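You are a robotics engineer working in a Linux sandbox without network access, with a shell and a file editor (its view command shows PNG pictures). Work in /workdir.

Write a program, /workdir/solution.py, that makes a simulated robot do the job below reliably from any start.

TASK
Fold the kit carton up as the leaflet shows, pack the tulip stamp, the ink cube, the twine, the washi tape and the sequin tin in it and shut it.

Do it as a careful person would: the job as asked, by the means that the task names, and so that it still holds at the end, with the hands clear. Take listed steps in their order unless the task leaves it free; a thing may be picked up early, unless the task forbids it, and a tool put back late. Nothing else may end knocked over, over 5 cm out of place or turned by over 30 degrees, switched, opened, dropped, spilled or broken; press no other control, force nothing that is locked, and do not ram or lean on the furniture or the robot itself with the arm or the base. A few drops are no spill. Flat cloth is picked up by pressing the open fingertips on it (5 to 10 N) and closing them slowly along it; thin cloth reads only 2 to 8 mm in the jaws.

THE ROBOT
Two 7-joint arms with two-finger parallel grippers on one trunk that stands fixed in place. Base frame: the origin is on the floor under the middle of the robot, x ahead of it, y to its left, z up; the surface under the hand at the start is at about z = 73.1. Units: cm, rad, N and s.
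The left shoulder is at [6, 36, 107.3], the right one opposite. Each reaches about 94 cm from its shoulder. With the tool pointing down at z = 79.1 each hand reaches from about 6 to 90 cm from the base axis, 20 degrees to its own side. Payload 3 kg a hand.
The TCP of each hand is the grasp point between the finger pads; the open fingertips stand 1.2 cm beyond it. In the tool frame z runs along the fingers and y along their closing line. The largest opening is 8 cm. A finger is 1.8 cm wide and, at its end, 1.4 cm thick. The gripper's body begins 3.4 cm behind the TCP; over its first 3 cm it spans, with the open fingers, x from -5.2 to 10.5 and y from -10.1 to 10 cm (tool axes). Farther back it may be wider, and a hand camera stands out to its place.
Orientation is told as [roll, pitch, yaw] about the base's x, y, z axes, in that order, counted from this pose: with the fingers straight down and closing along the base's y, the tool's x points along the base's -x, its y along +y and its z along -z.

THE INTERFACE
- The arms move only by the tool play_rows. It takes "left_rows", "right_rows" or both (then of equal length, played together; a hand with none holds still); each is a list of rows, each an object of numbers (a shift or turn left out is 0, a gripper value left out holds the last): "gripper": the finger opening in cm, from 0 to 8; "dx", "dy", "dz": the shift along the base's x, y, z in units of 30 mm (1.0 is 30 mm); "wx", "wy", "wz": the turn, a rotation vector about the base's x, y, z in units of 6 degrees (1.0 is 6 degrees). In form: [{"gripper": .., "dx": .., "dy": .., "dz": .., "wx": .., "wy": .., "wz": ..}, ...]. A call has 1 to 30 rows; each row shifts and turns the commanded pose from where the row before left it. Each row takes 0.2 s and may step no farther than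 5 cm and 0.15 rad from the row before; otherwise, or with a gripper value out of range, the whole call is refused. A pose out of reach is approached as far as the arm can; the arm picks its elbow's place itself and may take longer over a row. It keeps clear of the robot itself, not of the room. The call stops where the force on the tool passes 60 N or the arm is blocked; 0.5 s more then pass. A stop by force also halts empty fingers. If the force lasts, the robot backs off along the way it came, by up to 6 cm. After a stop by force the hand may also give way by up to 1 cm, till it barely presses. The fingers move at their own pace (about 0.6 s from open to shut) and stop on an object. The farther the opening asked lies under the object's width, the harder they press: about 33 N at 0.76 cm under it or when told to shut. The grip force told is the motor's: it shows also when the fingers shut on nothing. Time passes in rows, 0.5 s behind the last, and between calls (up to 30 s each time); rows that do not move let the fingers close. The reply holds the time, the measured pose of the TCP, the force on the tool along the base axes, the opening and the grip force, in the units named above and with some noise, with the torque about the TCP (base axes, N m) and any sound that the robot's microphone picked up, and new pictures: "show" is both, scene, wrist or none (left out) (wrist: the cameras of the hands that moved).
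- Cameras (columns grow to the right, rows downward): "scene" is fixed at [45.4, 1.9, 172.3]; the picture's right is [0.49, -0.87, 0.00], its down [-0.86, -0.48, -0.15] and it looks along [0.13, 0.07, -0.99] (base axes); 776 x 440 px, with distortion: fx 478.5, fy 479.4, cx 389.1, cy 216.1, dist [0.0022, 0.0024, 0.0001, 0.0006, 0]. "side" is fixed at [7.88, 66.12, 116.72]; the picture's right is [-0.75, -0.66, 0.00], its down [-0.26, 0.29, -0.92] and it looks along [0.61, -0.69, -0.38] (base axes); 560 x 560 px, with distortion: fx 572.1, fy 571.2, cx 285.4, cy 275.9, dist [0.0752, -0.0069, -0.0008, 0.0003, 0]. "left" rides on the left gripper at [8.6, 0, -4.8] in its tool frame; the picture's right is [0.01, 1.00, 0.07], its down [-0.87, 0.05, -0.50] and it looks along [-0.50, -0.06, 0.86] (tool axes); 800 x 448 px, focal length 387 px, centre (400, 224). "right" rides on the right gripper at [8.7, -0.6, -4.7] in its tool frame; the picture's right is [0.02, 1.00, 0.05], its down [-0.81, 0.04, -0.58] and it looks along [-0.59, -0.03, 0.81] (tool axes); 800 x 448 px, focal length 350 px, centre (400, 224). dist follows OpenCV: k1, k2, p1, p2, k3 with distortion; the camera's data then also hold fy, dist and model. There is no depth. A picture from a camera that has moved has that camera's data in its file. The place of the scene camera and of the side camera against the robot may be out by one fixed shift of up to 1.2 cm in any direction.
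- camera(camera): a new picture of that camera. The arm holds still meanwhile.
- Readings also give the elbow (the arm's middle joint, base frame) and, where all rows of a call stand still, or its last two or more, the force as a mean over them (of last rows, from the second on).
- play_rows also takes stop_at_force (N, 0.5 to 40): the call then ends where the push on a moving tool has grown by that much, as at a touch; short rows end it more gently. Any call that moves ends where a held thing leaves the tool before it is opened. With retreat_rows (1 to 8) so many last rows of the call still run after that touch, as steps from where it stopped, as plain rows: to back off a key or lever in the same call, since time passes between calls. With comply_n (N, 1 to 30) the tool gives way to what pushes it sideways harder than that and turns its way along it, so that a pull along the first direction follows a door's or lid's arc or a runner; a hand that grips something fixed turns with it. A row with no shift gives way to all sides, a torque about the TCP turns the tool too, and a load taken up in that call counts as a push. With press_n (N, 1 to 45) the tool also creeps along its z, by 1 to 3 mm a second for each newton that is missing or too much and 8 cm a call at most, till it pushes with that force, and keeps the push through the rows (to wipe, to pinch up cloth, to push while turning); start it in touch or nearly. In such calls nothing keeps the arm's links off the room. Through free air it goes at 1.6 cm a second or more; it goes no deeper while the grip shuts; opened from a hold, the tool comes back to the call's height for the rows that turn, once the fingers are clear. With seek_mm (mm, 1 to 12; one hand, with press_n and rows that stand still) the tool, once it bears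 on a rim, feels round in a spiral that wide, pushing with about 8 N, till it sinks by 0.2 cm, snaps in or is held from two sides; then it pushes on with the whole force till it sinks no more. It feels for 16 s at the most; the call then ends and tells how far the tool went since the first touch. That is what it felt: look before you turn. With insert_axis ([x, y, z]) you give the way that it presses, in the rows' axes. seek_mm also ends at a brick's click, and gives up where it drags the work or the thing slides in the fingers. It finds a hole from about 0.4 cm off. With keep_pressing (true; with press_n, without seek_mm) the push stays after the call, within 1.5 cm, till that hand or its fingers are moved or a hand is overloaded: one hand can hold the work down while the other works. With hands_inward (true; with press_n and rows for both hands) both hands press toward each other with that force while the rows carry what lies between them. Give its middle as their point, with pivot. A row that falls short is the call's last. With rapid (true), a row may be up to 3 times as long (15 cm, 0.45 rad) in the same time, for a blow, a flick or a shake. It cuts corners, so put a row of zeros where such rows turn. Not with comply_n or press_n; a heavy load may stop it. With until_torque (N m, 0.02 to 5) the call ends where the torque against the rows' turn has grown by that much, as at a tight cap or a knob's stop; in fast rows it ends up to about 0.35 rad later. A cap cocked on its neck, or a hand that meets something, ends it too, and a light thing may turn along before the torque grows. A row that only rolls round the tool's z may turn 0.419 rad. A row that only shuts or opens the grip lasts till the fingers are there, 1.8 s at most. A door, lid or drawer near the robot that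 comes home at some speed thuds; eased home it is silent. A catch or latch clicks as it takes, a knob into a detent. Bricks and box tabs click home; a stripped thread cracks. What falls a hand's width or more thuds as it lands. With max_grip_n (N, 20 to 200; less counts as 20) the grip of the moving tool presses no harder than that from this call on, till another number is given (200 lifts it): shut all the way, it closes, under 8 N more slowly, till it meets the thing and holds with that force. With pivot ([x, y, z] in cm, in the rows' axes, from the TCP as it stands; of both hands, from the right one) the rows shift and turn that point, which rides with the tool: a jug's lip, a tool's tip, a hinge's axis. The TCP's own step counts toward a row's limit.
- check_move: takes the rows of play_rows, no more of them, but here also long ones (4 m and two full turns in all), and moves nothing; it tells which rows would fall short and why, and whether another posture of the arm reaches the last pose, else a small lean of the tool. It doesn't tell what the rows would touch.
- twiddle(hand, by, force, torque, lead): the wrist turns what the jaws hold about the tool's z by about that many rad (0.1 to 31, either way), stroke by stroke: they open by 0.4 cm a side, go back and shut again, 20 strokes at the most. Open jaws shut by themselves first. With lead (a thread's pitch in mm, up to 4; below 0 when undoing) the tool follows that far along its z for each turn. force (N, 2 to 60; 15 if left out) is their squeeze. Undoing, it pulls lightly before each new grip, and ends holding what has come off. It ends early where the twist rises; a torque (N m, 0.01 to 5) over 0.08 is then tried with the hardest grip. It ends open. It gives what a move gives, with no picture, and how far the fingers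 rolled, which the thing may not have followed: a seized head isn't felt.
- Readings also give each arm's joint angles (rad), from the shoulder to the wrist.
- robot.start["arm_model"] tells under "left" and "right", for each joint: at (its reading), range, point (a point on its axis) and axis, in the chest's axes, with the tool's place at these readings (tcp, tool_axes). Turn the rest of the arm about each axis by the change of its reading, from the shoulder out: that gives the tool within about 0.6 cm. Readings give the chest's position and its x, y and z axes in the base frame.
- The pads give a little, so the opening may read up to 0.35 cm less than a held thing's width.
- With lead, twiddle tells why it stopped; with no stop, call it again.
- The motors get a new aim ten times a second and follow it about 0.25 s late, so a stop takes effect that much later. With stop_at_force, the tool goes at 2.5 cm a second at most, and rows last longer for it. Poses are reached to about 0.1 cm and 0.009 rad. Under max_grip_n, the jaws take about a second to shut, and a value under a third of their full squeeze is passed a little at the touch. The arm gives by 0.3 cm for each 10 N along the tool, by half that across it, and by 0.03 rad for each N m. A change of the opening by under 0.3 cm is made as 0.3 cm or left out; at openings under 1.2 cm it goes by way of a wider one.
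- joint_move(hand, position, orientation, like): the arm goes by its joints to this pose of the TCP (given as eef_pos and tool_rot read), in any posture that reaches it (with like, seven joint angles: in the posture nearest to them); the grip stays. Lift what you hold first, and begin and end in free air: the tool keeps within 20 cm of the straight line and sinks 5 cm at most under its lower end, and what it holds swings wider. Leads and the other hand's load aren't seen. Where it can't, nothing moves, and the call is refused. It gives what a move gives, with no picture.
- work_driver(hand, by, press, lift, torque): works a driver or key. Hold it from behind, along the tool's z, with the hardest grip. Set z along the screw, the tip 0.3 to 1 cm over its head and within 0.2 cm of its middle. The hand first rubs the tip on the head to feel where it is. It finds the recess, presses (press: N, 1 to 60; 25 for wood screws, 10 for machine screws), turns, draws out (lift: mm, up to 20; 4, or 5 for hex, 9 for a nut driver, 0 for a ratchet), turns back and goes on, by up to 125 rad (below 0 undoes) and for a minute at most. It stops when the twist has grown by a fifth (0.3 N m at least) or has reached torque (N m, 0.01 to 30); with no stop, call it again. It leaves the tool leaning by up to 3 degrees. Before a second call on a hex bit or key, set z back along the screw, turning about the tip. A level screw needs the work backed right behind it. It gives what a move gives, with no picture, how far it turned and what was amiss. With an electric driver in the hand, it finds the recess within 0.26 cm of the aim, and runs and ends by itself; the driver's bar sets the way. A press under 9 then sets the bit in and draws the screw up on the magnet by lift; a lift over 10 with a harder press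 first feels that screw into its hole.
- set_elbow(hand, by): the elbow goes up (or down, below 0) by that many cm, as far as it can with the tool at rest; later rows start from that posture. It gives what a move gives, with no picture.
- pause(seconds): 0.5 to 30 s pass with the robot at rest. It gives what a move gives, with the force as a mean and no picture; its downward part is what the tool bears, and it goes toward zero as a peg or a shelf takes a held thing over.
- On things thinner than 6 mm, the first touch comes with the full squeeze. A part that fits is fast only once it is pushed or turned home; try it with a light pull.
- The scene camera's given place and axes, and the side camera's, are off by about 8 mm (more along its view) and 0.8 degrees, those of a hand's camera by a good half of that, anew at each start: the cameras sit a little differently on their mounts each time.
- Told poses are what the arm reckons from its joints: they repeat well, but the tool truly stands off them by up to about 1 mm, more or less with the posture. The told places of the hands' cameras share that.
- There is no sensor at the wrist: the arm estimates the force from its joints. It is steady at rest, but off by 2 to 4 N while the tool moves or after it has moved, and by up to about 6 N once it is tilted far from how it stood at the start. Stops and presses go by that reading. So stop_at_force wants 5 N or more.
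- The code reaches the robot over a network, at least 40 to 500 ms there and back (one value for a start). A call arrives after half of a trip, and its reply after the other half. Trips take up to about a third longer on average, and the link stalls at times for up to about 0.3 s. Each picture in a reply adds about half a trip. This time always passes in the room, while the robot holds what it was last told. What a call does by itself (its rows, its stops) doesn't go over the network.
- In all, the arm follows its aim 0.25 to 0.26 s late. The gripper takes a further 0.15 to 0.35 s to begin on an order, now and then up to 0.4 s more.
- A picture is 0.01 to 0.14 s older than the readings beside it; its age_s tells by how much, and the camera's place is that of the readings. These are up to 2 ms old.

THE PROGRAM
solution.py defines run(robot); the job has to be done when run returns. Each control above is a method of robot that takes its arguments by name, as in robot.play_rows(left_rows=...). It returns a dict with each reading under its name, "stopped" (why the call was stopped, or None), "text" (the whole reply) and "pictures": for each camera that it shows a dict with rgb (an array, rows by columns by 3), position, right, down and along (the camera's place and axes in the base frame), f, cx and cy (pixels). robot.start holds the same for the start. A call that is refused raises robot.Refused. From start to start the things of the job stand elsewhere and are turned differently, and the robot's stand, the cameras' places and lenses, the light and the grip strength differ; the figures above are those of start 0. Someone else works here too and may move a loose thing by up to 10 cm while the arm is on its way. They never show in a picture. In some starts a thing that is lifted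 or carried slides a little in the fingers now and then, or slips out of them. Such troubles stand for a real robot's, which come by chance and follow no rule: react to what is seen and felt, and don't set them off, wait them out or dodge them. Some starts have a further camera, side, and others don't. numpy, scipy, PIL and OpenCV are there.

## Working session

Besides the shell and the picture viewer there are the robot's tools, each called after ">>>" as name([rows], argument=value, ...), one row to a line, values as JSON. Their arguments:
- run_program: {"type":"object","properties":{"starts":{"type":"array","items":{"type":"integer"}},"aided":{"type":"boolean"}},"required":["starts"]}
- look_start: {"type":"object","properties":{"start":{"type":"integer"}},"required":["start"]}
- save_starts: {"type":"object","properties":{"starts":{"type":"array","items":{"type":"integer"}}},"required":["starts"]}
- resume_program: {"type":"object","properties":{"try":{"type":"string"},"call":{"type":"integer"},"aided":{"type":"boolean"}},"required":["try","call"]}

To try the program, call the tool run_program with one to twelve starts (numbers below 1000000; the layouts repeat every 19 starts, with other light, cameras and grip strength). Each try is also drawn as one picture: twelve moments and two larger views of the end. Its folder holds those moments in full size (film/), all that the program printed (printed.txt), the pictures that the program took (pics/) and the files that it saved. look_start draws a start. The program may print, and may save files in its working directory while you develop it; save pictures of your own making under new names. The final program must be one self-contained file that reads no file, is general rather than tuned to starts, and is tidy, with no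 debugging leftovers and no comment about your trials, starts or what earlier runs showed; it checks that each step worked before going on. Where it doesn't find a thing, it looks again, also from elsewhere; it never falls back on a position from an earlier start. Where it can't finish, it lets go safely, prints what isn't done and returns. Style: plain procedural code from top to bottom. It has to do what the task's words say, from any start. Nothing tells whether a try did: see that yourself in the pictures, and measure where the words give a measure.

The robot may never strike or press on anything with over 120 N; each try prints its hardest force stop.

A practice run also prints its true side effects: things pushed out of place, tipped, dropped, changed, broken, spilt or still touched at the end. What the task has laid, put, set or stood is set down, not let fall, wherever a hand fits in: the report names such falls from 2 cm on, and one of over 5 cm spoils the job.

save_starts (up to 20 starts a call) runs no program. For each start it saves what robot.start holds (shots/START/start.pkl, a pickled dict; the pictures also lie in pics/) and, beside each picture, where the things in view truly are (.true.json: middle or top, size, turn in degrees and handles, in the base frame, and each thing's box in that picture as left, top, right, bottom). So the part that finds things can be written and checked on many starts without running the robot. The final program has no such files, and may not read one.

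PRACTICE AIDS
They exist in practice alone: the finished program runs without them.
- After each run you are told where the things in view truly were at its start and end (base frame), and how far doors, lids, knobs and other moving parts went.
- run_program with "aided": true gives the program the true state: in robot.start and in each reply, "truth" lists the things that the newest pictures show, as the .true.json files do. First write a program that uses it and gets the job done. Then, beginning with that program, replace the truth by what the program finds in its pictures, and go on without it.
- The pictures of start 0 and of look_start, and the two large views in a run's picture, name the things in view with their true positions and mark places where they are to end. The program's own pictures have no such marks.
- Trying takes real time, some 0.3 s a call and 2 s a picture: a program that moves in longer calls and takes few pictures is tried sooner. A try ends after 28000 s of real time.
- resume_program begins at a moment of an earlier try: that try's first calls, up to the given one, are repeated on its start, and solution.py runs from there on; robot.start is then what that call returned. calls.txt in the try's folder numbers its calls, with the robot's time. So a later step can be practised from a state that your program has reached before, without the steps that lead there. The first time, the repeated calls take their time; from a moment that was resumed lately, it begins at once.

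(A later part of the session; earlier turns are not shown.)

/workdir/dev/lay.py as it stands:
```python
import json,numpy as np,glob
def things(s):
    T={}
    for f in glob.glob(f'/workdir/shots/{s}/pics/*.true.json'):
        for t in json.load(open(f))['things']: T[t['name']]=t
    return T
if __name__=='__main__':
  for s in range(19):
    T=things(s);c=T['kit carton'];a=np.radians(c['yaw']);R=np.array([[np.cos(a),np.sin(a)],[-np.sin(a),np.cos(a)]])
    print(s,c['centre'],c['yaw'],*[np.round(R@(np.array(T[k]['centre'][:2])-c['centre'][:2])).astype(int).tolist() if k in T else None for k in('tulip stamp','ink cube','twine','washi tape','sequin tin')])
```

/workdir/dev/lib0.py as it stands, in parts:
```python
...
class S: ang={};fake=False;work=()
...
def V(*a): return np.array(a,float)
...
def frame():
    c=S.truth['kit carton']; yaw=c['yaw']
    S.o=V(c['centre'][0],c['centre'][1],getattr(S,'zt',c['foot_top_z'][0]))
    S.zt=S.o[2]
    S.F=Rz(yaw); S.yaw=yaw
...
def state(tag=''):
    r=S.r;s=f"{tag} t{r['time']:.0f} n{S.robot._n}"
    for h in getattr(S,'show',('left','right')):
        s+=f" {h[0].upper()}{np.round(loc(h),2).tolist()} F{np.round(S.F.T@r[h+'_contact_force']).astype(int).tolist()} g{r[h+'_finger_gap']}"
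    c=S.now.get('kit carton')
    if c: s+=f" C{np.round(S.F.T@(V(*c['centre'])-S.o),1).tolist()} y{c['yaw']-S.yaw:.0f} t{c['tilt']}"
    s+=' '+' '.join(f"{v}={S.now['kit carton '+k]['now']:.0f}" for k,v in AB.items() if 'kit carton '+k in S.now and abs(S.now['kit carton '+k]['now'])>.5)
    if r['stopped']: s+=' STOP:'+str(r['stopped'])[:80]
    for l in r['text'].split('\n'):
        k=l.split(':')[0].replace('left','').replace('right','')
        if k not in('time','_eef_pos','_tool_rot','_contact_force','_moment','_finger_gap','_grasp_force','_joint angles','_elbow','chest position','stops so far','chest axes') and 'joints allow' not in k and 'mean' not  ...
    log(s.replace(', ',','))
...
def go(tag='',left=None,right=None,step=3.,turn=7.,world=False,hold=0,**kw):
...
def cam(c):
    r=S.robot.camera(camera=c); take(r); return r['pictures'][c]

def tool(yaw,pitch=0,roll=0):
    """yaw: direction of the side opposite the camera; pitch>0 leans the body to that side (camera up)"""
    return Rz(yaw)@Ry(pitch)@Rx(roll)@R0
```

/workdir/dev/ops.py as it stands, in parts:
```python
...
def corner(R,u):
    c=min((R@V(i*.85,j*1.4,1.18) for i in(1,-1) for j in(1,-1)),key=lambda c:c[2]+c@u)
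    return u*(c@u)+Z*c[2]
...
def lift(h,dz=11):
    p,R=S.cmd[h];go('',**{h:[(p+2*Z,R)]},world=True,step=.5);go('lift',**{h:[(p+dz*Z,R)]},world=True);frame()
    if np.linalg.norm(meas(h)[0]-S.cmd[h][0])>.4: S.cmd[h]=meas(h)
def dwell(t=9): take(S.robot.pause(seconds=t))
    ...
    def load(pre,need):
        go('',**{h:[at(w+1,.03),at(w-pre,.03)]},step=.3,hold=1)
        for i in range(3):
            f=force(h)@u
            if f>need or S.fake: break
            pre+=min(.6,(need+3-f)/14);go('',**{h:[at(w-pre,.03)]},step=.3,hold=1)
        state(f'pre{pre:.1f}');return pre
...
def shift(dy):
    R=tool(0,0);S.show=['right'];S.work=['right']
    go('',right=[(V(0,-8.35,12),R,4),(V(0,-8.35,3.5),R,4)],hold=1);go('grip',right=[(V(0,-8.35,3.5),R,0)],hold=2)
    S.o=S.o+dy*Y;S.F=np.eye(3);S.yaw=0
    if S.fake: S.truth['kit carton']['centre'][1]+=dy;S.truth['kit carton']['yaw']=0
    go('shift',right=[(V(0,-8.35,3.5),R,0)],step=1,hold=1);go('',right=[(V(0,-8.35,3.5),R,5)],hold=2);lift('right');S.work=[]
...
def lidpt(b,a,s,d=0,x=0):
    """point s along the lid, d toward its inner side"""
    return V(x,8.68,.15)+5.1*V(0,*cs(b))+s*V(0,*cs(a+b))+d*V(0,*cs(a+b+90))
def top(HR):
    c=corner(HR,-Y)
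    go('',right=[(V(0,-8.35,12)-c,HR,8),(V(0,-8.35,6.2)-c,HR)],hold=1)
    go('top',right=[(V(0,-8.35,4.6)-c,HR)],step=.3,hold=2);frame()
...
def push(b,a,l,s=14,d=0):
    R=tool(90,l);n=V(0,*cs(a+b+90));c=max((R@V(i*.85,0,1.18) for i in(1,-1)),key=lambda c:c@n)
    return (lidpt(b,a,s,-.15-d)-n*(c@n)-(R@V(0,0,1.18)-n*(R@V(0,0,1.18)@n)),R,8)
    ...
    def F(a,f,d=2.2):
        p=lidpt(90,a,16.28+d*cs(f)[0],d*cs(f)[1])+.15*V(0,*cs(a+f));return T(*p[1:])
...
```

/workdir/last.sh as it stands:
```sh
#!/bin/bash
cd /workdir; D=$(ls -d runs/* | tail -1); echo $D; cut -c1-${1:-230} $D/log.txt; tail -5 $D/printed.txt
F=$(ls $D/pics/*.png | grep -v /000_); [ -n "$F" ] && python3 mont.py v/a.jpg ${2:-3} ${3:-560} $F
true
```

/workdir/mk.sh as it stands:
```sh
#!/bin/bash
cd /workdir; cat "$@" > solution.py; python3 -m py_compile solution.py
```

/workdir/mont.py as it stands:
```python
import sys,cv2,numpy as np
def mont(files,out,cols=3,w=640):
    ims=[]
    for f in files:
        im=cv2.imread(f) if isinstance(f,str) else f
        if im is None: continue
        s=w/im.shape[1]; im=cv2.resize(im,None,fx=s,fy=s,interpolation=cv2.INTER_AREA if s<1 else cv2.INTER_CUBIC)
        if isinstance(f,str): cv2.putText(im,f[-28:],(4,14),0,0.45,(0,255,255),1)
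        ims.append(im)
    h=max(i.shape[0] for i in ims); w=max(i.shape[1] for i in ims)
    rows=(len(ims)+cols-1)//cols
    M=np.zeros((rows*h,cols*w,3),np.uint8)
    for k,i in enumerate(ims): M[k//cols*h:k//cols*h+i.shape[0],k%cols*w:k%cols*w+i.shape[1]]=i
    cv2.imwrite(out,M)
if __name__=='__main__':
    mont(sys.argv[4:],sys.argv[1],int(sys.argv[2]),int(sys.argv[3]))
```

>>> resume_program(try="038_start32", call=190, aided=true)

```text
start 32: the program ran to its end; ended at 749 s after 32 calls; force stops 0; side effects: none; picture: runs/039_start32/film.png
truly, at the start (base frame, cm): kit carton middle [57.2, -1.3, 73.4], turned -9.0 degrees; tulip stamp middle [81.4, 0.3, 74.3], turned 153.0 degrees; kit carton inside top [57.3, -1.1, 73.6], turned -9.0 degrees; ink cube middle [78.8, 13.1, 74.2], turned -39.0 degrees; twine middle [71.6, -18.4, 74.3], turned -81.0 degrees; washi tape middle [80.9, -32.5, 74.1], turned 16.0 degrees; sequin tin middle [77.4, -5.0, 74.2], turned -159.0 degrees; model window wall middle [62.9, -45.0, 79.6], turned -15.0 degrees; model tulip middle [51.6, -47.4, 76.9], turned -105.0 degrees; kit carton back wall middle [58.9, 9.8, 73.4], turned to -0.0 degrees (shut 90.0, open 0.0); kit carton inner wall middle [54.7, -18.0, 73.4], turned to 0.0 degrees (shut 90.0, open 0.0); kit carton lid middle [60.6, 20.4, 73.4], turned to 0.0 degrees (shut 90.0, open 0.0); kit carton wall top middle [55.1, -15.2, 73.4], turned to -0.0 degrees (shut 90.0, open 0.0); kit carton left lid wing middle [51.0, 22.2, 73.4], turned to 0.0 degrees (shut 90.0, open 0.0); kit carton left back ear middle [48.4, 11.4, 73.4], turned to 0.0 degrees (shut 90.0, open 0.0); kit carton right lid wing middle [70.2, 19.3, 73.4], turned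 to 0.0 degrees (shut 90.0, open 0.0)
truly, at the end (base frame, cm): kit carton middle [58.4, -11.6, 73.4], turned 0.0 degrees; tulip stamp middle [81.4, 0.3, 74.3], turned 153.0 degrees; kit carton inside top [58.4, -11.4, 73.6], turned 0.0 degrees; ink cube middle [78.8, 13.1, 74.2], turned -39.0 degrees; twine middle [71.7, -18.4, 74.3], turned -81.0 degrees; washi tape middle [80.9, -32.5, 74.1], turned 16.0 degrees; sequin tin middle [77.4, -5.0, 74.2], turned -159.0 degrees; kit carton wall top middle [58.4, -19.9, 78.6], turned to 82.6 degrees (shut 90.0, open 0.0); kit carton back wall middle [58.4, -2.8, 76.0], turned to 87.7 degrees (shut 90.0, open 0.0); kit carton inner wall middle [58.4, -19.5, 76.1], turned to 96.6 degrees (shut 90.0, open 0.0); kit carton front wall middle [58.4, -20.3, 76.0], turned to 89.5 degrees (shut 90.0, open 0.0); kit carton lid flap middle [58.4, -19.1, 75.8], turned to 85.1 degrees (shut 90.0, open 0.0); kit carton lid middle [58.4, -10.9, 78.2], turned to 94.6 degrees (shut 90.0, open 0.0); kit carton left lid wing middle [50.9, -11.1, 76.2], turned to 95.9 degrees (shut 90.0, open 0.0); kit carton right lid wing middle [65.9, -11.1, 76.2], turned to 95.3 degrees (shut 90.0, open 0.0); kit carton left side middle [50.2, -11.6, 76.0], turned to 89.7 degrees (shut 90.0, open 0.0)
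truly, parts that move: kit carton back wall turns from 90 (shut) to 0 (open) degrees: -0 at the start, -0 to 90.5 on the way, 87.7 at the end; kit carton inner wall turns from 90 (shut) to 0 (open) degrees: 0 at the start, 0 to 97.5 on the way, 96.6 at the end; kit carton lid turns from 90 (shut) to 0 (open) degrees: 0 at the start, -0.9 to 94.6 on the way, 94.6 at the end; kit carton wall top turns from 90 (shut) to 0 (open) degrees: -0 at the start, -0 to 82.6 on the way, 82.6 at the end; kit carton left lid wing turns from 90 (shut) to 0 (open) degrees: 0 at the start, 0 to 96.4 on the way, 95.9 at the end; kit carton left back ear turns from 90 (shut) to 0 (open) degrees: 0 at the start, 0 to 90 on the way, 89.5 at the end; kit carton right lid wing turns from 90 (shut) to 0 (open) degrees: 0 at the start, 0 to 95.8 on the way, 95.3 at the end; kit carton front wall turns from 90 (shut) to 0 (open) degrees: 89.5 at the start, 89.5 to 90.5 on the way, 89.5 at the end
```

```bash
cd /workdir && ./last.sh 200 3 400 | tail -18
```

```text
away t666 n9 L[-0.01,5.66,10.32] F[-1,1,4] g7.96 R[-0.01,-16.84,7.08] F[0,4,0] g7.98 C[0.0,-0.1,0.1] y0 t0 Lbe=90 Rbe=90 fw=90 wt=83 iw=96 bw=90 lid=44 Lw=96 Rw=96
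lid66 t668 n10 L[0.07,4.59,8.87] F[2,0,4] g7.96 R[0.0,-16.84,7.07] F[0,3,1] g7.98 C[0.0,-0.6,0.1] y0 t0 Lbe=90 Rbe=90 fw=90 wt=83 iw=96 bw=90 lid=62 Lw=96 Rw=96
take t675 n12 L[0.03,4.59,8.81] F[1,1,2] g7.96 R[0.03,-6.55,10.59] F[1,2,0] g4.39 C[0.0,0.2,0.1] y0 t0 Lbe=90 Rbe=90 fw=90 wt=83 iw=96 bw=90 lid=72 Rw=96 fl=57
leave t679 n14 L[0.05,13.48,9.03] F[-1,-1,1] g7.96 R[0.03,-6.56,10.6] F[1,1,0] g4.39 C[0.0,0.4,0.1] y0 t0 Lbe=90 Rbe=90 fw=90 wt=83 iw=96 bw=90 lid=71 Rw=96 fl=57
block t682 n15 L[0.01,10.35,4.45] F[1,3,2] g7.96 R[0.04,-6.65,10.61] F[0,-2,1] g4.41 C[0.0,0.1,0.1] y0 t0 Lbe=90 Rbe=90 fw=90 wt=83 iw=96 bw=90 lid=71 Rw=96 fl=62
steer t685 n17 L[0.04,10.44,4.42] F[0,4,1] g7.96 R[0.04,-5.88,9.98] F[1,-3,2] g4.41 C[0.0,-0.1,0.1] y0 t0 Lbe=90 Rbe=90 fw=90 wt=83 iw=96 bw=88 lid=75 Rw=96 fl=80
steer t688 n18 L[0.05,10.47,4.41] F[0,5,2] g7.96 R[0.07,-5.18,9.8] F[1,-5,1] g4.43 C[0.0,-0.2,0.1] y0 t0 Lbe=89 Rbe=89 fw=90 wt=83 iw=96 bw=86 lid=77 Rw=96 fl=98
steer t690 n19 L[0.05,10.54,4.39] F[0,6,2] g7.96 R[0.11,-5.57,7.88] F[1,-6,3] g4.41 C[0.1,0.0,0.1] y0 t0 Lbe=89 Rbe=89 fw=90 wt=83 iw=96 bw=87 lid=85 Rw=95 fl=92
free t693 n21 L[0.05,10.25,4.43] F[-1,0,1] g7.96 R[0.0,-5.4,7.79] F[1,0,0] g8.0 C[0.0,-0.4,0.1] y0 t0 Lbe=89 Rbe=89 fw=90 wt=83 iw=96 bw=87 lid=85 Lw=96 fl=92
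home t695 n22 L[0.04,10.24,4.43] F[-1,0,1] g7.96 R[0.01,-7.62,8.27] F[0,-1,0] g8.0 C[0.0,-0.4,0.1] y0 t0 Lbe=89 Rbe=89 fw=90 wt=83 iw=96 bw=87 lid=85 Lw=96 fl=92
home t697 n23 L[0.04,10.25,4.43] F[-1,0,1] g7.96 R[0.04,-7.65,6.82] F[0,1,1] g8.0 C[0.1,-0.3,0.1] y0 t0 Lbe=89 Rbe=89 fw=90 wt=83 iw=96 bw=87 lid=89 Lw=96 fl=90
home t698 n24 L[0.04,10.24,4.43] F[-1,0,1] g7.96 R[0.05,-7.66,6.29] F[-1,0,2] g8.0 C[0.1,-0.3,0.1] y0 t0 Lbe=89 Rbe=89 fw=90 wt=83 iw=96 bw=88 lid=91 Lw=96 fl=88
home t699 n25 L[0.04,10.24,4.43] F[-1,0,1] g7.96 R[0.07,-7.67,5.78] F[0,0,3] g8.0 C[0.1,-0.3,0.1] y0 t0 Lbe=90 Rbe=90 fw=90 wt=83 iw=96 bw=88 lid=94 Lw=96 fl=86
home t701 n26 L[0.04,10.24,4.44] F[-1,0,1] g7.96 R[0.09,-7.65,5.5] F[1,-1,4] g8.0 C[0.1,-0.3,0.1] y0 t0 Lbe=90 Rbe=90 fw=90 wt=83 iw=97 bw=88 lid=95 Lw=96 fl=85
dwelt t711 n27 L[0.04,10.24,4.43] F[-1,0,1] g7.96 R[0.09,-7.65,5.49] F[1,-1,4] g8.0 C[0.1,-0.3,0.1] y0 t0 Lbe=90 Rbe=90 fw=90 wt=83 iw=97 bw=88 lid=95 Lw=96 fl=85
lift t714 n29 L[0.05,10.24,4.43] F[-1,0,1] g7.96 R[-0.02,-7.64,16.35] F[1,0,0] g8.0 C[0.1,-0.3,0.1] y0 t0 Ls=90 Rs=90 Lbe=90 Rbe=90 wt=83 bw=88 lid=95 Lw=96 Rw=95
end t717 n31 L[0.04,17.39,12.1] F[0,-1,0] g7.96 R[-0.09,-7.32,16.32] F[1,0,-1] g8.0 C[0.0,0.0,0.1] y0 t0 Lbe=90 Rbe=90 fw=90 wt=83 iw=97 bw=88 lid=95 Lw=96 fl=85
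end t748 n33 L[0.04,17.4,12.06] F[0,0,0] g7.96 R[-0.1,-7.31,16.33] F[1,0,-1] g8.0 C[0.0,0.0,0.1] y0 t0 Lbe=90 Rbe=90 fw=90 wt=83 iw=97 bw=88 lid=95 Lw=96 fl=85
```

```bash
cd /workdir && cat > dev/e9.py <<'E'
def main(robot):
    S.ang.update({k:90 for k in 'Ls Rs Lfe Rfe Lbe Rbe fw wt iw'.split()})
    if S.fake: shift(-10)
    S.show=['left','right'];S.work=['left','right']
    go('a',right=[((0,-8,16),tool(45,-10),8)],left=[((0,38,16),tool(0,5),8)])
    top(tool(90,-18))
    p,R=S.cmd['right'];q,Q,_=push(10,0,55,18.5)
    go('near',left=[((0,38,14),tool(90,20),8),(q+5*Y,Q,8)])
    go('tip',right=[(p-S.F@V(0,1.4,0),R)],world=True,step=.3,hold=1)
    go('under',left=[(q,Q,8)],step=2)
    go('untip',right=[(p,R)],world=True,step=.3,hold=1)
    S.ang.update(bw=90,lid=10)
    go('up',left=[push(b,a,55,s) for b,a,s in np.linspace((10,0,18.5),(90,13,18.5),20)],hold=1);cam('side');state('side')
    S.ang.update(bw=30,lid=0)
    go('down',left=[push(b,a,55,18.5) for b,a in np.linspace((90,13),(18,0),16)]+[push(18,0,55,25)],hold=1);cam('side');state('side');frame()
    R=tool(90,20)
    go('above',left=[(V(0,36,23),R,8),(V(0,24,23),R,8)]);cam('left');state('l')
    S.ang.update(bw=0,lid=0)
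    go('flat',left=[(lidpt(b,0,14,.15)-corner(R,Y),R,8) for b in np.linspace(45,0,10)],hold=1);cam('left');state('l')
    go('rel',left=[(lidpt(b,0,14,.15)-corner(R,Y),R,8) for b in np.linspace(0,45,10)],hold=1);cam('left');state('l')
    go('flat',left=[(lidpt(b,0,14,.15)-corner(R,Y),R,8) for b in np.linspace(45,-1,10)],hold=1);dwell(15)
    lift('right',18);cam('side');state('side')
    go('rel',left=[(lidpt(b,0,14,.15)-corner(R,Y),R,8) for b in np.linspace(0,45,10)],hold=1);cam('left');state('l')
E
./mk.sh dev/lib0.py dev/ops.py dev/e9.py; python3 dev/fake.py 13
```

```text
(no output)
```

>>> resume_program(try="032_start32", call=119, aided=true)

```text
start 32: the program ran to its end; ended at 455 s after 15 calls; force stops 1, the hardest at 61 N; side effects: kit box roll is still touched; kit box lid is still touched; picture: runs/040_start32/film.png
truly, at the start (base frame, cm): kit carton middle [57.2, -1.3, 73.4], turned -9.0 degrees; tulip stamp middle [81.4, 0.3, 74.3], turned 153.0 degrees; kit carton inside top [57.3, -1.1, 73.6], turned -9.0 degrees; ink cube middle [78.8, 13.1, 74.2], turned -39.0 degrees; twine middle [71.6, -18.4, 74.3], turned -81.0 degrees; washi tape middle [80.9, -32.5, 74.1], turned 16.0 degrees; sequin tin middle [77.4, -5.0, 74.2], turned -159.0 degrees; model window wall middle [62.9, -45.0, 79.6], turned -15.0 degrees; model tulip middle [51.6, -47.4, 76.9], turned -105.0 degrees; kit carton back wall middle [58.9, 9.8, 73.4], turned to -0.0 degrees (shut 90.0, open 0.0); kit carton inner wall middle [54.7, -18.0, 73.4], turned to 0.0 degrees (shut 90.0, open 0.0); kit carton lid middle [60.6, 20.4, 73.4], turned to 0.0 degrees (shut 90.0, open 0.0); kit carton wall top middle [55.1, -15.2, 73.4], turned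 to -0.0 degrees (shut 90.0, open 0.0); kit carton left lid wing middle [51.0, 22.2, 73.4], turned to 0.0 degrees (shut 90.0, open 0.0); kit carton left back ear middle [48.4, 11.4, 73.4], turned to 0.0 degrees (shut 90.0, open 0.0); kit carton right lid wing middle [70.2, 19.3, 73.4], turned to 0.0 degrees (shut 90.0, open 0.0)
truly, at the end (base frame, cm): kit carton middle [58.3, -11.2, 73.4], turned 0.0 degrees; tulip stamp middle [81.4, 0.3, 74.3], turned 153.0 degrees; kit carton inside top [58.3, -11.1, 73.6], turned 0.0 degrees; ink cube middle [78.8, 13.1, 74.2], turned -39.0 degrees; twine middle [71.7, -18.4, 74.3], turned -81.0 degrees; washi tape middle [80.9, -32.5, 74.1], turned 16.0 degrees; sequin tin middle [77.4, -5.0, 74.2], turned -159.0 degrees; kit carton wall top middle [58.3, -19.6, 78.6], turned to 81.7 degrees (shut 90.0, open 0.0); kit carton lid flap middle [58.3, 20.9, 73.5], turned to 1.4 degrees (shut 90.0, open 0.0); kit carton front wall middle [58.3, -19.9, 76.0], turned to 89.5 degrees (shut 90.0, open 0.0); kit carton inner wall middle [58.3, -19.2, 76.1], turned to 97.5 degrees (shut 90.0, open 0.0); kit carton lid middle [58.3, 10.7, 73.5], turned to -2.1 degrees (shut 90.0, open 0.0); kit carton right lid wing middle [68.0, 11.0, 73.5], turned to 0.1 degrees (shut 90.0, open 0.0); kit carton left lid wing middle [48.6, 11.0, 73.5], turned to 0.1 degrees (shut 90.0, open 0.0); kit carton left side middle [50.1, -11.2, 76.0], turned to 89.3 degrees (shut 90.0, open 0.0); kit carton right side middle [66.5, -11.2, 76.0], turned to 89.3 degrees (shut 90.0, open 0.0)
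truly, parts that move: kit carton back wall turns from 90 (shut) to 0 (open) degrees: -0 at the start, -0.1 to -0 on the way, -0.1 at the end; kit carton inner wall turns from 90 (shut) to 0 (open) degrees: 0 at the start, 0 to 97.5 on the way, 97.5 at the end; kit carton lid turns from 90 (shut) to 0 (open) degrees: 0 at the start, -2.1 to 11.2 on the way, -2.1 at the end; kit carton wall top turns from 90 (shut) to 0 (open) degrees: -0 at the start, -0 to 81.7 on the way, 81.7 at the end; kit carton left lid wing turns from 90 (shut) to 0 (open) degrees: 0 at the start, 0 to 0.1 on the way, 0.1 at the end; kit carton left back ear turns from 90 (shut) to 0 (open) degrees: 0 at the start, 0 to 89.7 on the way, 89.7 at the end; kit carton right lid wing turns from 90 (shut) to 0 (open) degrees: 0 at the start, 0 to 0.1 on the way, 0.1 at the end; kit carton lid flap turns from 90 (shut) to 0 (open) degrees: 0 at the start, 0 to 2.4 on the way, 1.4 at the end
```

```bash
cd /workdir && ./last.sh 200 3 400 | tail -22
```

```text
runs/040_start32
a t417 n2 L[-0.03,38.03,16.01] F[0,-1,1] g7.98 R[-0.11,-7.77,16.03] F[-1,1,0] g7.96 C[0.0,0.0,0.1] y0 t0 Ls=89 Rs=89 Rfe=90 Lbe=90 Rbe=90 fw=90 wt=82 iw=98
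top t423 n4 L[-0.07,38.04,16.02] F[0,0,0] g7.98 R[0.04,-9.4,6.37] F[-3,1,22] g7.96 C[0.1,0.0,0.1] y0 t0 Ls=89 Rs=89 Rfe=90 Lbe=90 Rbe=90 fw=90 wt=82 iw=98
near t428 n5 L[-0.03,38.05,4.05] F[-1,0,1] g7.98 R[-0.05,-9.4,6.37] F[-4,1,20] g7.96 C[0.0,0.0,0.1] y0 t0 Ls=89 Rs=89 Rfe=90 Lbe=90 fw=90 wt=82 iw=98
tip t430 n6 L[0.04,38.02,3.96] F[-1,1,2] g7.98 R[-0.04,-10.84,6.25] F[-2,0,17] g7.96 C[0.1,-0.3,2.4] y0 t15 Ls=89 Rs=89 Rfe=90 Lbe=90 fw=90 wt=82 iw=98 lid=-1
under t432 n7 L[0.03,33.02,4.01] F[0,-1,2] g7.98 R[-0.03,-10.84,6.25] F[-2,0,17] g7.96 C[0.1,-0.3,2.4] y0 t15 Ls=89 Rs=89 Rfe=90 fw=90 wt=82 iw=98 lid=-1
untip t434 n8 L[0.01,33.05,3.98] F[0,-1,2] g7.98 R[-0.03,-9.49,6.36] F[-4,-2,22] g7.96 C[0.1,0.1,0.3] y0 t1 Ls=89 Rs=89 Rfe=90 fw=90 wt=82 iw=98 lid=6
up t439 n9 L[0.01,5.93,24.06] F[-1,1,0] g7.98 R[0.05,-9.46,6.36] F[-2,0,21] g7.96 C[0.2,0.1,0.3] y0 t1 Ls=89 Rs=89 Rfe=90 fw=90 wt=82 iw=98 lid=11 fl=2
side t439 n10 L[0.01,5.93,24.06] F[-1,1,0] g7.98 R[0.05,-9.46,6.36] F[-2,0,21] g7.96 C[0.2,0.1,0.3] y0 t1 Ls=89 Rs=89 fw=90 wt=82 iw=98 lid=11 fl=2
down t445 n11 L[0.01,38.57,9.2] F[-1,-1,2] g7.98 R[0.08,-9.37,6.38] F[0,2,20] g7.96 C[0.2,0.1,0.1] y0 t0 Ls=89 Rs=89 Lbe=90 Rbe=90 fw=90 wt=82 iw=98 fl=1
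side t445 n12 L[0.01,38.57,9.2] F[-1,-1,2] g7.98 R[0.08,-9.37,6.38] F[0,2,20] g7.96 C[0.2,0.1,0.1] y0 t0 Ls=89 Rs=89 Lbe=90 Rbe=90 fw=90 wt=82 iw=98 fl=1
above t449 n13 L[0.08,24.04,23.04] F[0,0,1] g7.98 R[-0.11,-9.49,6.38] F[-1,3,22] g7.96 C[0.0,0.0,0.2] y0 t0 Ls=89 Rs=89 fw=90 wt=82 iw=98 fl=1
l t449 n14 L[0.08,24.04,23.04] F[0,0,1] g7.98 R[-0.11,-9.49,6.38] F[-1,3,22] g7.96 C[0.0,0.0,0.2] y0 t0 Ls=89 Rs=89 fw=90 wt=82 iw=98 fl=1
flat t454 n15 L[0.18,29.12,1.73] F[0,0,1] g7.98 R[-0.13,-9.5,6.45] F[1,0,2] g7.96 C[0.0,0.0,0.1] y0 t0 Ls=89 Rs=89 fw=90 wt=82 iw=98 lid=-2 fl=1 STOP:stopped in row 13 (left hand): the force on the to
```

```bash
cd /workdir && python3 - <<'E'
s=open('dev/lib0.py').read()
s=s.replace("    if r['stopped']: s+=","    l=S.now.get('kit carton lid')\n    if l: s+=f\" lz{l['centre'][2]-S.zt:.1f}\"\n    if r['stopped']: s+=")
open('dev/lib0.py','w').write(s)
E
cat > dev/e9.py <<'E'
def main(robot):
    S.show=['left','right'];R=tool(90,20);state('0')
    P=lambda b:(lidpt(b,0,14,.15)-corner(R,Y),R,8)
    for t in(0,15):
        go('',left=[P(b) for b in np.linspace(45,4,10)]+[P(b) for b in np.linspace(4,0,6)],hold=1);state('flat')
        if t: dwell(t);lift('right',18)
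        go('rel',left=[P(b) for b in np.linspace(0,45,10)],hold=1);dwell(5);state('l')
E
./mk.sh dev/lib0.py dev/ops.py dev/e9.py; grep -c . runs/040_start32/calls.txt; tail -3 runs/040_start32/calls.txt
```

```text
134
132 449.8 s camera
133 453.7 s play_rows
134 454.2 s camera
```

>>> resume_program(try="040_start32", call=132, aided=true)

```text
start 32: the program ran to its end; ended at 498 s after 9 calls; force stops 0; side effects: none; picture: runs/041_start32/film.png
truly, at the start (base frame, cm): kit carton middle [57.2, -1.3, 73.4], turned -9.0 degrees; tulip stamp middle [81.4, 0.3, 74.3], turned 153.0 degrees; kit carton inside top [57.3, -1.1, 73.6], turned -9.0 degrees; ink cube middle [78.8, 13.1, 74.2], turned -39.0 degrees; twine middle [71.6, -18.4, 74.3], turned -81.0 degrees; washi tape middle [80.9, -32.5, 74.1], turned 16.0 degrees; sequin tin middle [77.4, -5.0, 74.2], turned -159.0 degrees; model window wall middle [62.9, -45.0, 79.6], turned -15.0 degrees; model tulip middle [51.6, -47.4, 76.9], turned -105.0 degrees; kit carton back wall middle [58.9, 9.8, 73.4], turned to -0.0 degrees (shut 90.0, open 0.0); kit carton inner wall middle [54.7, -18.0, 73.4], turned to 0.0 degrees (shut 90.0, open 0.0); kit carton lid middle [60.6, 20.4, 73.4], turned to 0.0 degrees (shut 90.0, open 0.0); kit carton wall top middle [55.1, -15.2, 73.4], turned to -0.0 degrees (shut 90.0, open 0.0); kit carton left lid wing middle [51.0, 22.2, 73.4], turned to 0.0 degrees (shut 90.0, open 0.0); kit carton left back ear middle [48.4, 11.4, 73.4], turned to 0.0 degrees (shut 90.0, open 0.0); kit carton right lid wing middle [70.2, 19.3, 73.4], turned to 0.0 degrees (shut 90.0, open 0.0)
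truly, at the end (base frame, cm): kit carton middle [58.3, -11.3, 73.4], turned 0.0 degrees; tulip stamp middle [81.4, 0.3, 74.3], turned 153.0 degrees; kit carton inside top [58.3, -11.1, 73.6], turned 0.0 degrees; ink cube middle [78.8, 13.1, 74.2], turned -39.0 degrees; twine middle [71.7, -18.4, 74.3], turned -81.0 degrees; washi tape middle [80.9, -32.5, 74.1], turned 16.0 degrees; sequin tin middle [77.4, -5.0, 74.2], turned -159.0 degrees; kit carton lid middle [58.3, 10.6, 73.7], turned to -1.3 degrees (shut 90.0, open 0.0); kit carton lid flap middle [58.3, 20.9, 73.8], turned to 1.4 degrees (shut 90.0, open 0.0); kit carton right lid wing middle [67.9, 11.0, 73.7], turned to 0.1 degrees (shut 90.0, open 0.0); kit carton left lid wing middle [48.6, 11.0, 73.7], turned to 0.1 degrees (shut 90.0, open 0.0); kit carton wall top middle [58.3, -19.6, 78.6], turned to 81.7 degrees (shut 90.0, open 0.0); kit carton back wall middle [58.3, -0.1, 73.5], turned to 1.7 degrees (shut 90.0, open 0.0); kit carton right back ear middle [63.6, -3.0, 76.0], turned to 90.2 degrees (shut 90.0, open 0.0); kit carton left back ear middle [52.9, -2.9, 76.0], turned to 89.6 degrees (shut 90.0, open 0.0); kit carton inner wall middle [58.3, -19.3, 76.1], turned to 97.5 degrees (shut 90.0, open 0.0)
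truly, parts that move: kit carton back wall turns from 90 (shut) to 0 (open) degrees: -0 at the start, -0.1 to 1.7 on the way, 1.7 at the end; kit carton inner wall turns from 90 (shut) to 0 (open) degrees: 0 at the start, 0 to 97.5 on the way, 97.5 at the end; kit carton lid turns from 90 (shut) to 0 (open) degrees: 0 at the start, -3.2 to 11.2 on the way, -1.3 at the end; kit carton wall top turns from 90 (shut) to 0 (open) degrees: -0 at the start, -0 to 81.7 on the way, 81.7 at the end; kit carton left lid wing turns from 90 (shut) to 0 (open) degrees: 0 at the start, 0 to 0.1 on the way, 0.1 at the end; kit carton left back ear turns from 90 (shut) to 0 (open) degrees: 0 at the start, 0 to 89.7 on the way, 89.6 at the end; kit carton right lid wing turns from 90 (shut) to 0 (open) degrees: 0 at the start, 0 to 0.1 on the way, 0.1 at the end; kit carton lid flap turns from 90 (shut) to 0 (open) degrees: 0 at the start, 0 to 2.4 on the way, 1.4 at the end
```

```bash
cd /workdir && ./last.sh 200 3 400 | tail -22
```

```text
runs/041_start32
0 t450 n1 L[0.08,24.07,23.02] F[0,0,1] g7.98 R[-0.13,-9.48,6.34] F[-1,3,22] g7.96 C[0.0,0.0,0.2] y0 t0 Ls=89 Rs=89 Rfe=90 fw=90 wt=82 iw=98 fl=1 lz7.6 |taken
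flat t455 n2 L[-0.01,29.05,1.69] F[-6,0,16] g7.98 R[-0.13,-9.47,6.35] F[1,4,19] g7.96 C[0.0,0.0,0.1] y0 t0 Ls=89 Rfe=90 fw=90 wt=82 iw=98 lid=-3 fl=1 lz0.2
rel t458 n3 L[-0.04,23.36,14.5] F[-1,1,0] g7.98 R[-0.13,-9.47,6.34] F[0,3,20] g7.96 C[0.0,0.0,0.1] y0 t0 Ls=89 Rs=89 Rfe=90 fw=90 wt=82 iw=98 lid=-3 fl=1 lz0.5
l t464 n4 L[-0.04,23.37,14.48] F[-1,0,0] g7.98 R[-0.12,-9.48,6.34] F[0,3,19] g7.96 C[0.0,0.0,0.1] y0 t0 Ls=89 Rs=89 Rfe=90 fw=90 wt=82 iw=98 lid=-3 fl=1 lz0.5
flat t468 n5 L[0.0,29.05,1.72] F[-4,0,18] g7.98 R[-0.12,-9.48,6.34] F[2,3,20] g7.96 C[0.0,0.0,0.1] y0 t0 Ls=89 Rfe=90 fw=90 wt=82 iw=98 lid=-3 fl=1 lz0.2
lift t488 n8 L[0.05,29.03,1.71] F[-4,0,18] g7.98 R[-0.46,-9.5,23.56] F[0,2,0] g7.96 C[0.0,-0.1,0.2] y0 t1 Rbe=90 fw=90 wt=82 iw=98 bw=2 lid=-1 fl=1 lz0.2
rel t492 n9 L[-0.03,23.26,14.51] F[-1,0,2] g7.98 R[-0.43,-9.41,23.54] F[1,2,0] g7.96 C[0.0,0.0,0.1] y0 t0 Lbe=90 Rbe=90 wt=82 iw=98 bw=2 lid=-1 fl=1 lz0.4
l t498 n10 L[-0.02,23.3,14.49] F[-1,0,2] g7.98 R[-0.43,-9.4,23.54] F[1,2,0] g7.96 C[0.0,0.0,0.1] y0 t0 Lbe=90 Rbe=90 wt=82 iw=98 bw=2 lid=-1 fl=1 lz0.4
```

```bash
cd /workdir && cat dev/top.py; python3 dev/lay.py; python3 - <<'E'
import sys;sys.path.insert(0,'dev')
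from lay import *
for s in range(19):
    T=things(s);print(s,[(k,v['centre'][:2],v.get('yaw')) for k,v in T.items() if not k.startswith('kit') and k not in('tulip stamp','ink cube','twine','washi tape','sequin tin') and 'centre' in v and v['centre'][1]>-52 and 'window' not in k])
E
```

```text
import pickle,json,cv2,numpy as np,sys
sys.path.insert(0,'.')
from mont import mont
def proj(p,W):
    d=W-p['position'];z=d@p['along'];x=d@p['right']/z;y=d@p['down']/z
    if 'dist' in p:
        k=p['dist'];r=x*x+y*y;s=1+k[0]*r+k[1]*r*r;x,y=x*s+2*k[2]*x*y+k[3]*(r+2*x*x),y*s+k[2]*(r+2*y*y)+2*k[3]*x*y
    return (p['f']*x+p['cx']-.5).astype('f4'),(p.get('fy',p['f'])*y+p['cy']-.5).astype('f4')
ims=[]
for i in range(19):
    s=pickle.load(open(f'shots/{i}/start.pkl','rb'));p=s['pictures']['scene']
    d={x['name']:x for x in json.load(open(f'shots/{i}/pics/000_scene.true.json'))['things']}
    Y,X=np.meshgrid(np.arange(55,-65,-1/3.2),np.arange(100,20,-1/3.2))
    im=cv2.remap(p['rgb'][...,::-1].copy(),*proj(p,np.stack([X,Y,X*0+d['kit carton']['centre'][2]],-1)),cv2.INTER_LINEAR)
    for x in range(20,100,10):
        for y in range(-60,60,10): cv2.circle(im,(int((55-y)*3.2),int((100-x)*3.2)),2 if (x==50 and y==0) else 1,(0,0,255) if x==50 or y==0 else (255,255,255),-1)
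    cv2.putText(im,str(i),(4,20),0,.7,(0,255,255),2);ims.append(im)
    w=d.get('model window wall')
    if w: print(i,w['centre'],w['yaw'],w['size'],d.get('carton leaflet'))
mont(ims,'v/a.jpg',5,384)
0 [57.8, 1.0, 73.3] -15.0 [27, -14] [18, 35] [1, 36] [18, 5] [11, 23]
1 [62.2, -19.7, 72.1] 13.0 [23, 30] [25, 24] [25, 10] [18, 39] [18, -6]
2 [51.3, -2.3, 73.1] -19.0 [15, 25] [25, -24] [16, 17] [24, 0] [23, 31]
3 [52.2, 5.3, 72.6] 34.0 [14, -22] [-1, -37] [-3, -27] [23, -8] [29, -3]
4 [53.5, -10.4, 72.2] -5.0 [23, 1] [19, 11] [23, 16] [20, 31] [19, -7]
5 [53.2, 5.5, 72.4] -42.0 [6, 27] [26, -2] [32, -12] [22, 6] [17, 17]
6 [47.5, -15.3, 73.5] 38.0 [34, 14] [25, 6] [24, -7] [16, -17] [48, 17]
7 [50.5, -9.0, 73.9] 36.0 [12, -25] [17, -14] [35, 4] [28, 9] [19, -9]
8 [55.6, -7.4, 74.1] -3.0 [7, 33] [20, 3] [23, -4] [22, 17] [32, -18]
9 [60.9, -11.0, 72.8] 0.0 [29, 31] [24, 6] [10, 36] [23, -20] [19, 16]
10 [62.2, -15.5, 73.9] 2.0 [20, 25] [29, 33] [18, -9] [21, -4] [18, 33]
11 [62.0, -15.2, 73.3] -22.0 [-1, 41] [16, 28] [15, 9] [20, -13] [16, -6]
12 [48.6, -9.0, 73.7] -5.0 [17, 10] [21, -15] [25, -6] [33, -31] [15, 21]
13 [57.2, -1.3, 73.4] -9.0 [24, 5] [19, 18] [17, -15] [28, -27] [21, 0]
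14 [56.4, -1.9, 72.9] -24.0 [23, -14] [9, 27] [11, 40] [12, 16] [22, 7]
15 [60.9, -8.4, 73.0] -10.0 [7, 34] [7, 26] [17, -9] [17, 15] [18, 9]
16 [61.0, 16.9, 72.5] -171.0 [-15, 21] [-16, 3] [-18, -6] [-18, 36] [-18, -13]
17 [59.1, -3.4, 73.7] 37.0 [25, -6] [16, -14] [31, 14] [12, -22] [28, 8]
18 [48.1, 4.8, 72.8] -5.0 [16, 13] [19, 5] [23, -6] [17, -23] [25, 12]
0 [('model tulip', [61.7, -37.6], -94.0)]
1 []
2 []
3 [('model tulip', [52.9, -45.8], -100.0), ('model clock wall', [66.0, -48.1], -10.0), ('wall rack', [60.9, -44.3], -100.0)]
4 [('model clock wall', [62.6, -46.5], 44.0)]
5 [('model clock wall', [57.5, -49.2], -9.0), ('wall rack', [52.1, -45.3], -99.0), ('model tulip', [43.8, -47.0], -99.0)]
6 [('model clock wall', [54.7, -45.5], 12.0), ('carton leaflet', [87.5, -10.2], -94.0)]
7 []
8 []
9 []
10 [('model tulip', [53.3, -49.3], -81.0), ('model clock wall', [66.5, -47.2], 9.0)]
11 [('model tulip', [56.8, -44.1], -109.0)]
12 []
13 []
14 [('model tulip', [59.2, -36.1], -99.0), ('model clock wall', [72.8, -38.3], -9.0)]
15 [('model tulip', [56.4, -39.0], -94.0), ('model clock wall', [70.0, -40.1], -4.0), ('wall rack', [64.4, -36.7], -94.0)]
16 [('model clock wall', [71.7, -33.3], 34.0)]
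17 [('model tulip', [62.3, -43.4], -102.0), ('model clock wall', [75.2, -46.0], -12.0)]
18 [('model clock wall', [57.6, -34.4], 48.0)]
```

```bash
cd /workdir && python3 dev/top.py >/dev/null
```

```text
(no output)
```

View /workdir/v/a.jpg

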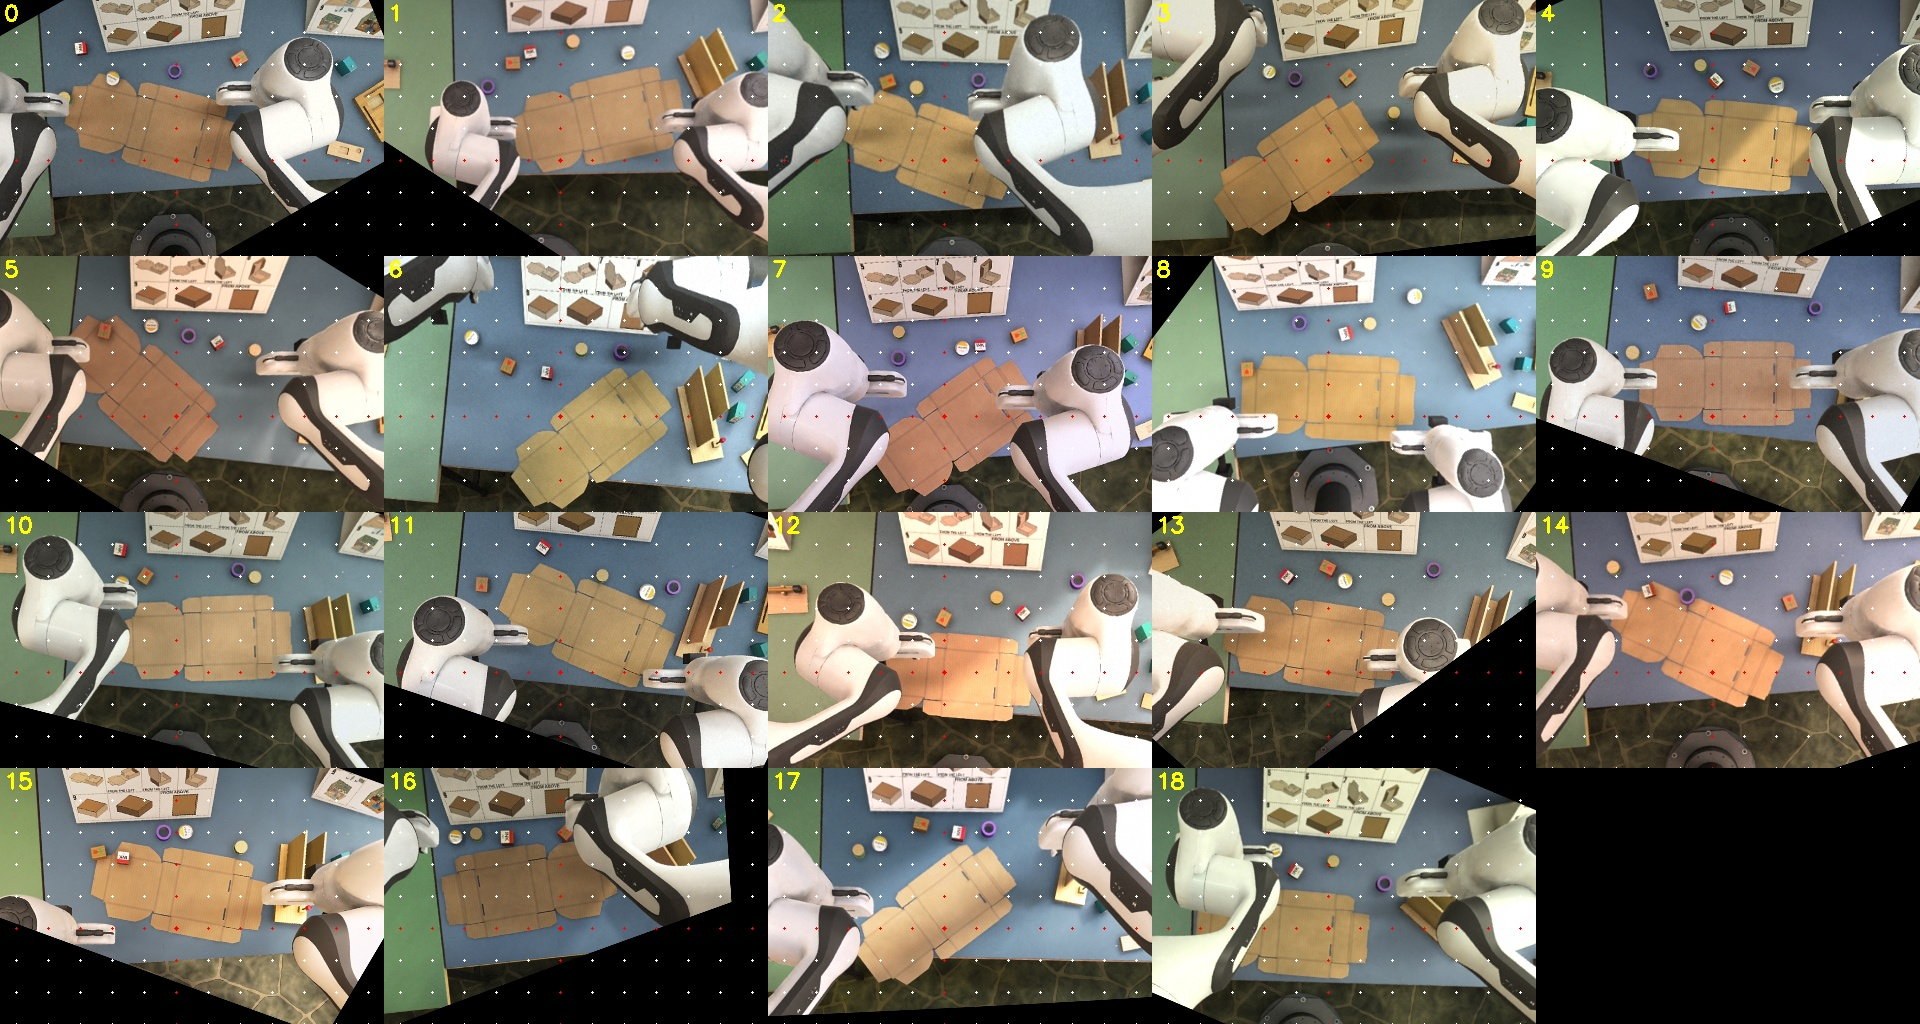

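```bash
cd /workdir && python3 - <<'E'
import pickle,numpy as np
for i in range(19):
    s=pickle.load(open(f'shots/{i}/start.pkl','rb'))
    print(i,s['left_eef_pos'],s['left_tool_rot'],s['right_eef_pos'],s['right_tool_rot'],[(k,p['rgb'].shape[1],round(p['f']),np.round(p.get('dist',[0])[:2],2).tolist(),p.get('model','')[:4]) for k,p in s['pictures'].items() if k!='side'],np.round(s['pictures']['scene']['position']).tolist())
print({k:type(v) for k,v in s['pictures']['left'].items()})
E
ls runs/039_start32/pics | head
```

```text
0 [58.83, 33.89, 102.01] [0.0, 0.0, 0.0] [61.85, -17.8, 98.84] [0.0, 0.0, 0.0] [('scene', 776, 478, [0.0, 0.0], 'radi'), ('right', 800, 350, [0], ''), ('left', 800, 387, [0], '')] [45.0, 2.0, 172.0]
1 [49.9, 23.86, 97.68] [0.0, 0.0, 0.0] [51.82, -29.65, 97.66] [0.0, 0.002, -0.002] [('scene', 776, 575, [0.01, 0.0], 'radi'), ('right', 800, 443, [0], ''), ('left', 800, 374, [0], '')] [27.0, 15.0, 197.0]
2 [55.48, 21.88, 101.67] [0.0, 0.0, 0.0] [52.61, -17.3, 100.89] [0.0, 0.0, 0.0] [('scene', 776, 446, [-0.01, 0.02], 'radi'), ('right', 800, 367, [0], ''), ('left', 800, 430, [0], '')] [28.0, -6.0, 167.0]
3 [65.58, 23.77, 106.78] [0.0, 0.0, 0.0] [59.36, -24.32, 97.6] [0.0, 0.0, 0.0] [('scene', 776, 514, [0.01, -0.0], 'radi'), ('right', 800, 397, [0], ''), ('left', 800, 359, [0], '')] [25.0, 2.0, 174.0]
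4 [50.37, 11.94, 101.52] [0.0, 0.0, 0.0] [55.98, -34.0, 101.84] [0.0, 0.0, 0.0] [('scene', 776, 426, [0.01, 0.0], 'radi'), ('right', 800, 395, [0], ''), ('left', 800, 376, [0], '')] [42.0, -15.0, 166.0]
5 [60.68, 30.9, 99.11] [0.0, 0.002, 0.002] [58.35, -26.22, 96.33] [0.002, -0.002, -0.002] [('scene', 776, 464, [-0.01, -0.0], 'radi'), ('right', 800, 350, [0], ''), ('left', 800, 369, [0], '')] [43.0, 8.0, 172.0]
6 [64.55, 23.53, 104.39] [-0.002, -0.002, 0.0] [64.7, -25.13, 96.53] [0.0, 0.002, 0.0] [('scene', 776, 500, [-0.02, -0.0], 'radi'), ('right', 800, 365, [0], ''), ('left', 800, 375, [0], '')] [14.0, -0.0, 169.0]
7 [50.47, 17.81, 106.99] [0.0, 0.0, 0.0] [48.87, -20.45, 103.84] [0.0, -0.004, 0.0] [('scene', 776, 495, [-0.04, 0.01], 'radi'), ('right', 800, 390, [0], ''), ('left', 800, 350, [0], '')] [37.0, -1.0, 174.0]
8 [54.25, 19.0, 106.4] [-0.002, 0.0, 0.0] [49.18, -24.92, 99.78] [0.0, 0.0, -0.002] [('scene', 776, 373, [0.02, -0.01], 'radi'), ('right', 800, 382, [0], ''), ('left', 800, 420, [0], '')] [66.0, -4.0, 178.0]
9 [57.83, 24.91, 99.71] [0.0, 0.0, 0.0] [57.32, -22.38, 105.63] [0.0, 0.0, 0.0] [('scene', 776, 519, [-0.0, 0.01], 'radi'), ('right', 800, 430, [0], ''), ('left', 800, 409, [0], '')] [49.0, 9.0, 174.0]
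10 [66.35, 19.98, 99.94] [0.0, 0.0, 0.0] [52.41, -29.83, 98.55] [0.0, 0.0, 0.002] [('scene', 776, 527, [-0.04, 0.02], 'radi'), ('right', 800, 361, [0], ''), ('left', 800, 406, [0], '')] [49.0, 2.0, 172.0]
11 [58.09, 17.14, 98.99] [0.0, 0.0, 0.0] [49.41, -27.52, 98.99] [0.0, 0.0, 0.002] [('scene', 776, 519, [-0.02, -0.02], 'radi'), ('right', 800, 376, [0], ''), ('left', 800, 383, [0], '')] [52.0, 1.0, 171.0]
12 [48.01, 6.82, 100.94] [0.0, 0.0, 0.0] [48.43, -33.7, 103.23] [0.0, 0.002, 0.0] [('scene', 776, 526, [-0.03, 0.02], 'radi'), ('right', 800, 358, [0], ''), ('left', 800, 437, [0], '')] [26.0, -16.0, 178.0]
13 [57.24, 16.63, 103.44] [0.0, 0.0, 0.0] [49.22, -25.24, 106.18] [0.0, 0.0, 0.0] [('scene', 776, 587, [0.01, -0.0], 'radi'), ('right', 800, 416, [0], ''), ('left', 800, 395, [0], '')] [43.0, -21.0, 175.0]
14 [62.1, 28.83, 99.03] [0.0, 0.0, -0.002] [57.09, -25.92, 106.27] [0.0, 0.0, 0.0] [('scene', 776, 403, [0.01, -0.01], 'radi'), ('right', 800, 440, [0], ''), ('left', 800, 444, [0], '')] [45.0, 1.0, 172.0]
15 [46.62, 24.69, 104.98] [0.0, 0.0, 0.0] [54.59, -24.09, 104.84] [0.0, 0.0, 0.0] [('scene', 776, 576, [0.01, -0.0], 'radi'), ('right', 800, 399, [0], ''), ('left', 800, 427, [0], '')] [44.0, 9.0, 168.0]
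16 [60.01, 34.46, 102.82] [0.0, 0.0, 0.0] [64.59, -10.92, 100.51] [0.0, 0.0, 0.0] [('scene', 776, 604, [-0.02, 0.01], 'radi'), ('right', 800, 438, [0], ''), ('left', 800, 410, [0], '')] [29.0, 0.0, 167.0]
17 [46.03, 25.18, 104.57] [0.0, 0.0, -0.002] [58.72, -27.74, 106.51] [0.0, 0.0, 0.0] [('scene', 776, 521, [0.01, 0.01], 'radi'), ('right', 800, 398, [0], ''), ('left', 800, 377, [0], '')] [26.0, 3.0, 169.0]
18 [59.85, 25.69, 97.39] [0.0, 0.0, 0.0] [53.08, -19.48, 103.66] [0.0, 0.0, 0.0] [('scene', 776, 462, [0.02, -0.02], 'radi'), ('right', 800, 422, [0], ''), ('left', 800, 436, [0], '')] [36.0, 17.0, 170.0]
{'position': <class 'numpy.ndarray'>, 'right': <class 'numpy.ndarray'>, 'down': <class 'numpy.ndarray'>, 'along': <class 'numpy.ndarray'>, 'f': <class 'float'>, 'cx': <class 'float'>, 'cy': <class 'float'>, 'age_s': <class 'float'>, 'rgb': <class 'numpy.ndarray'>}
244_side.json
244_side.png
257_side.json
257_side.png
260_side.json
260_side.png
265_side.json
265_side.png
276_side.json
276_side.png
```

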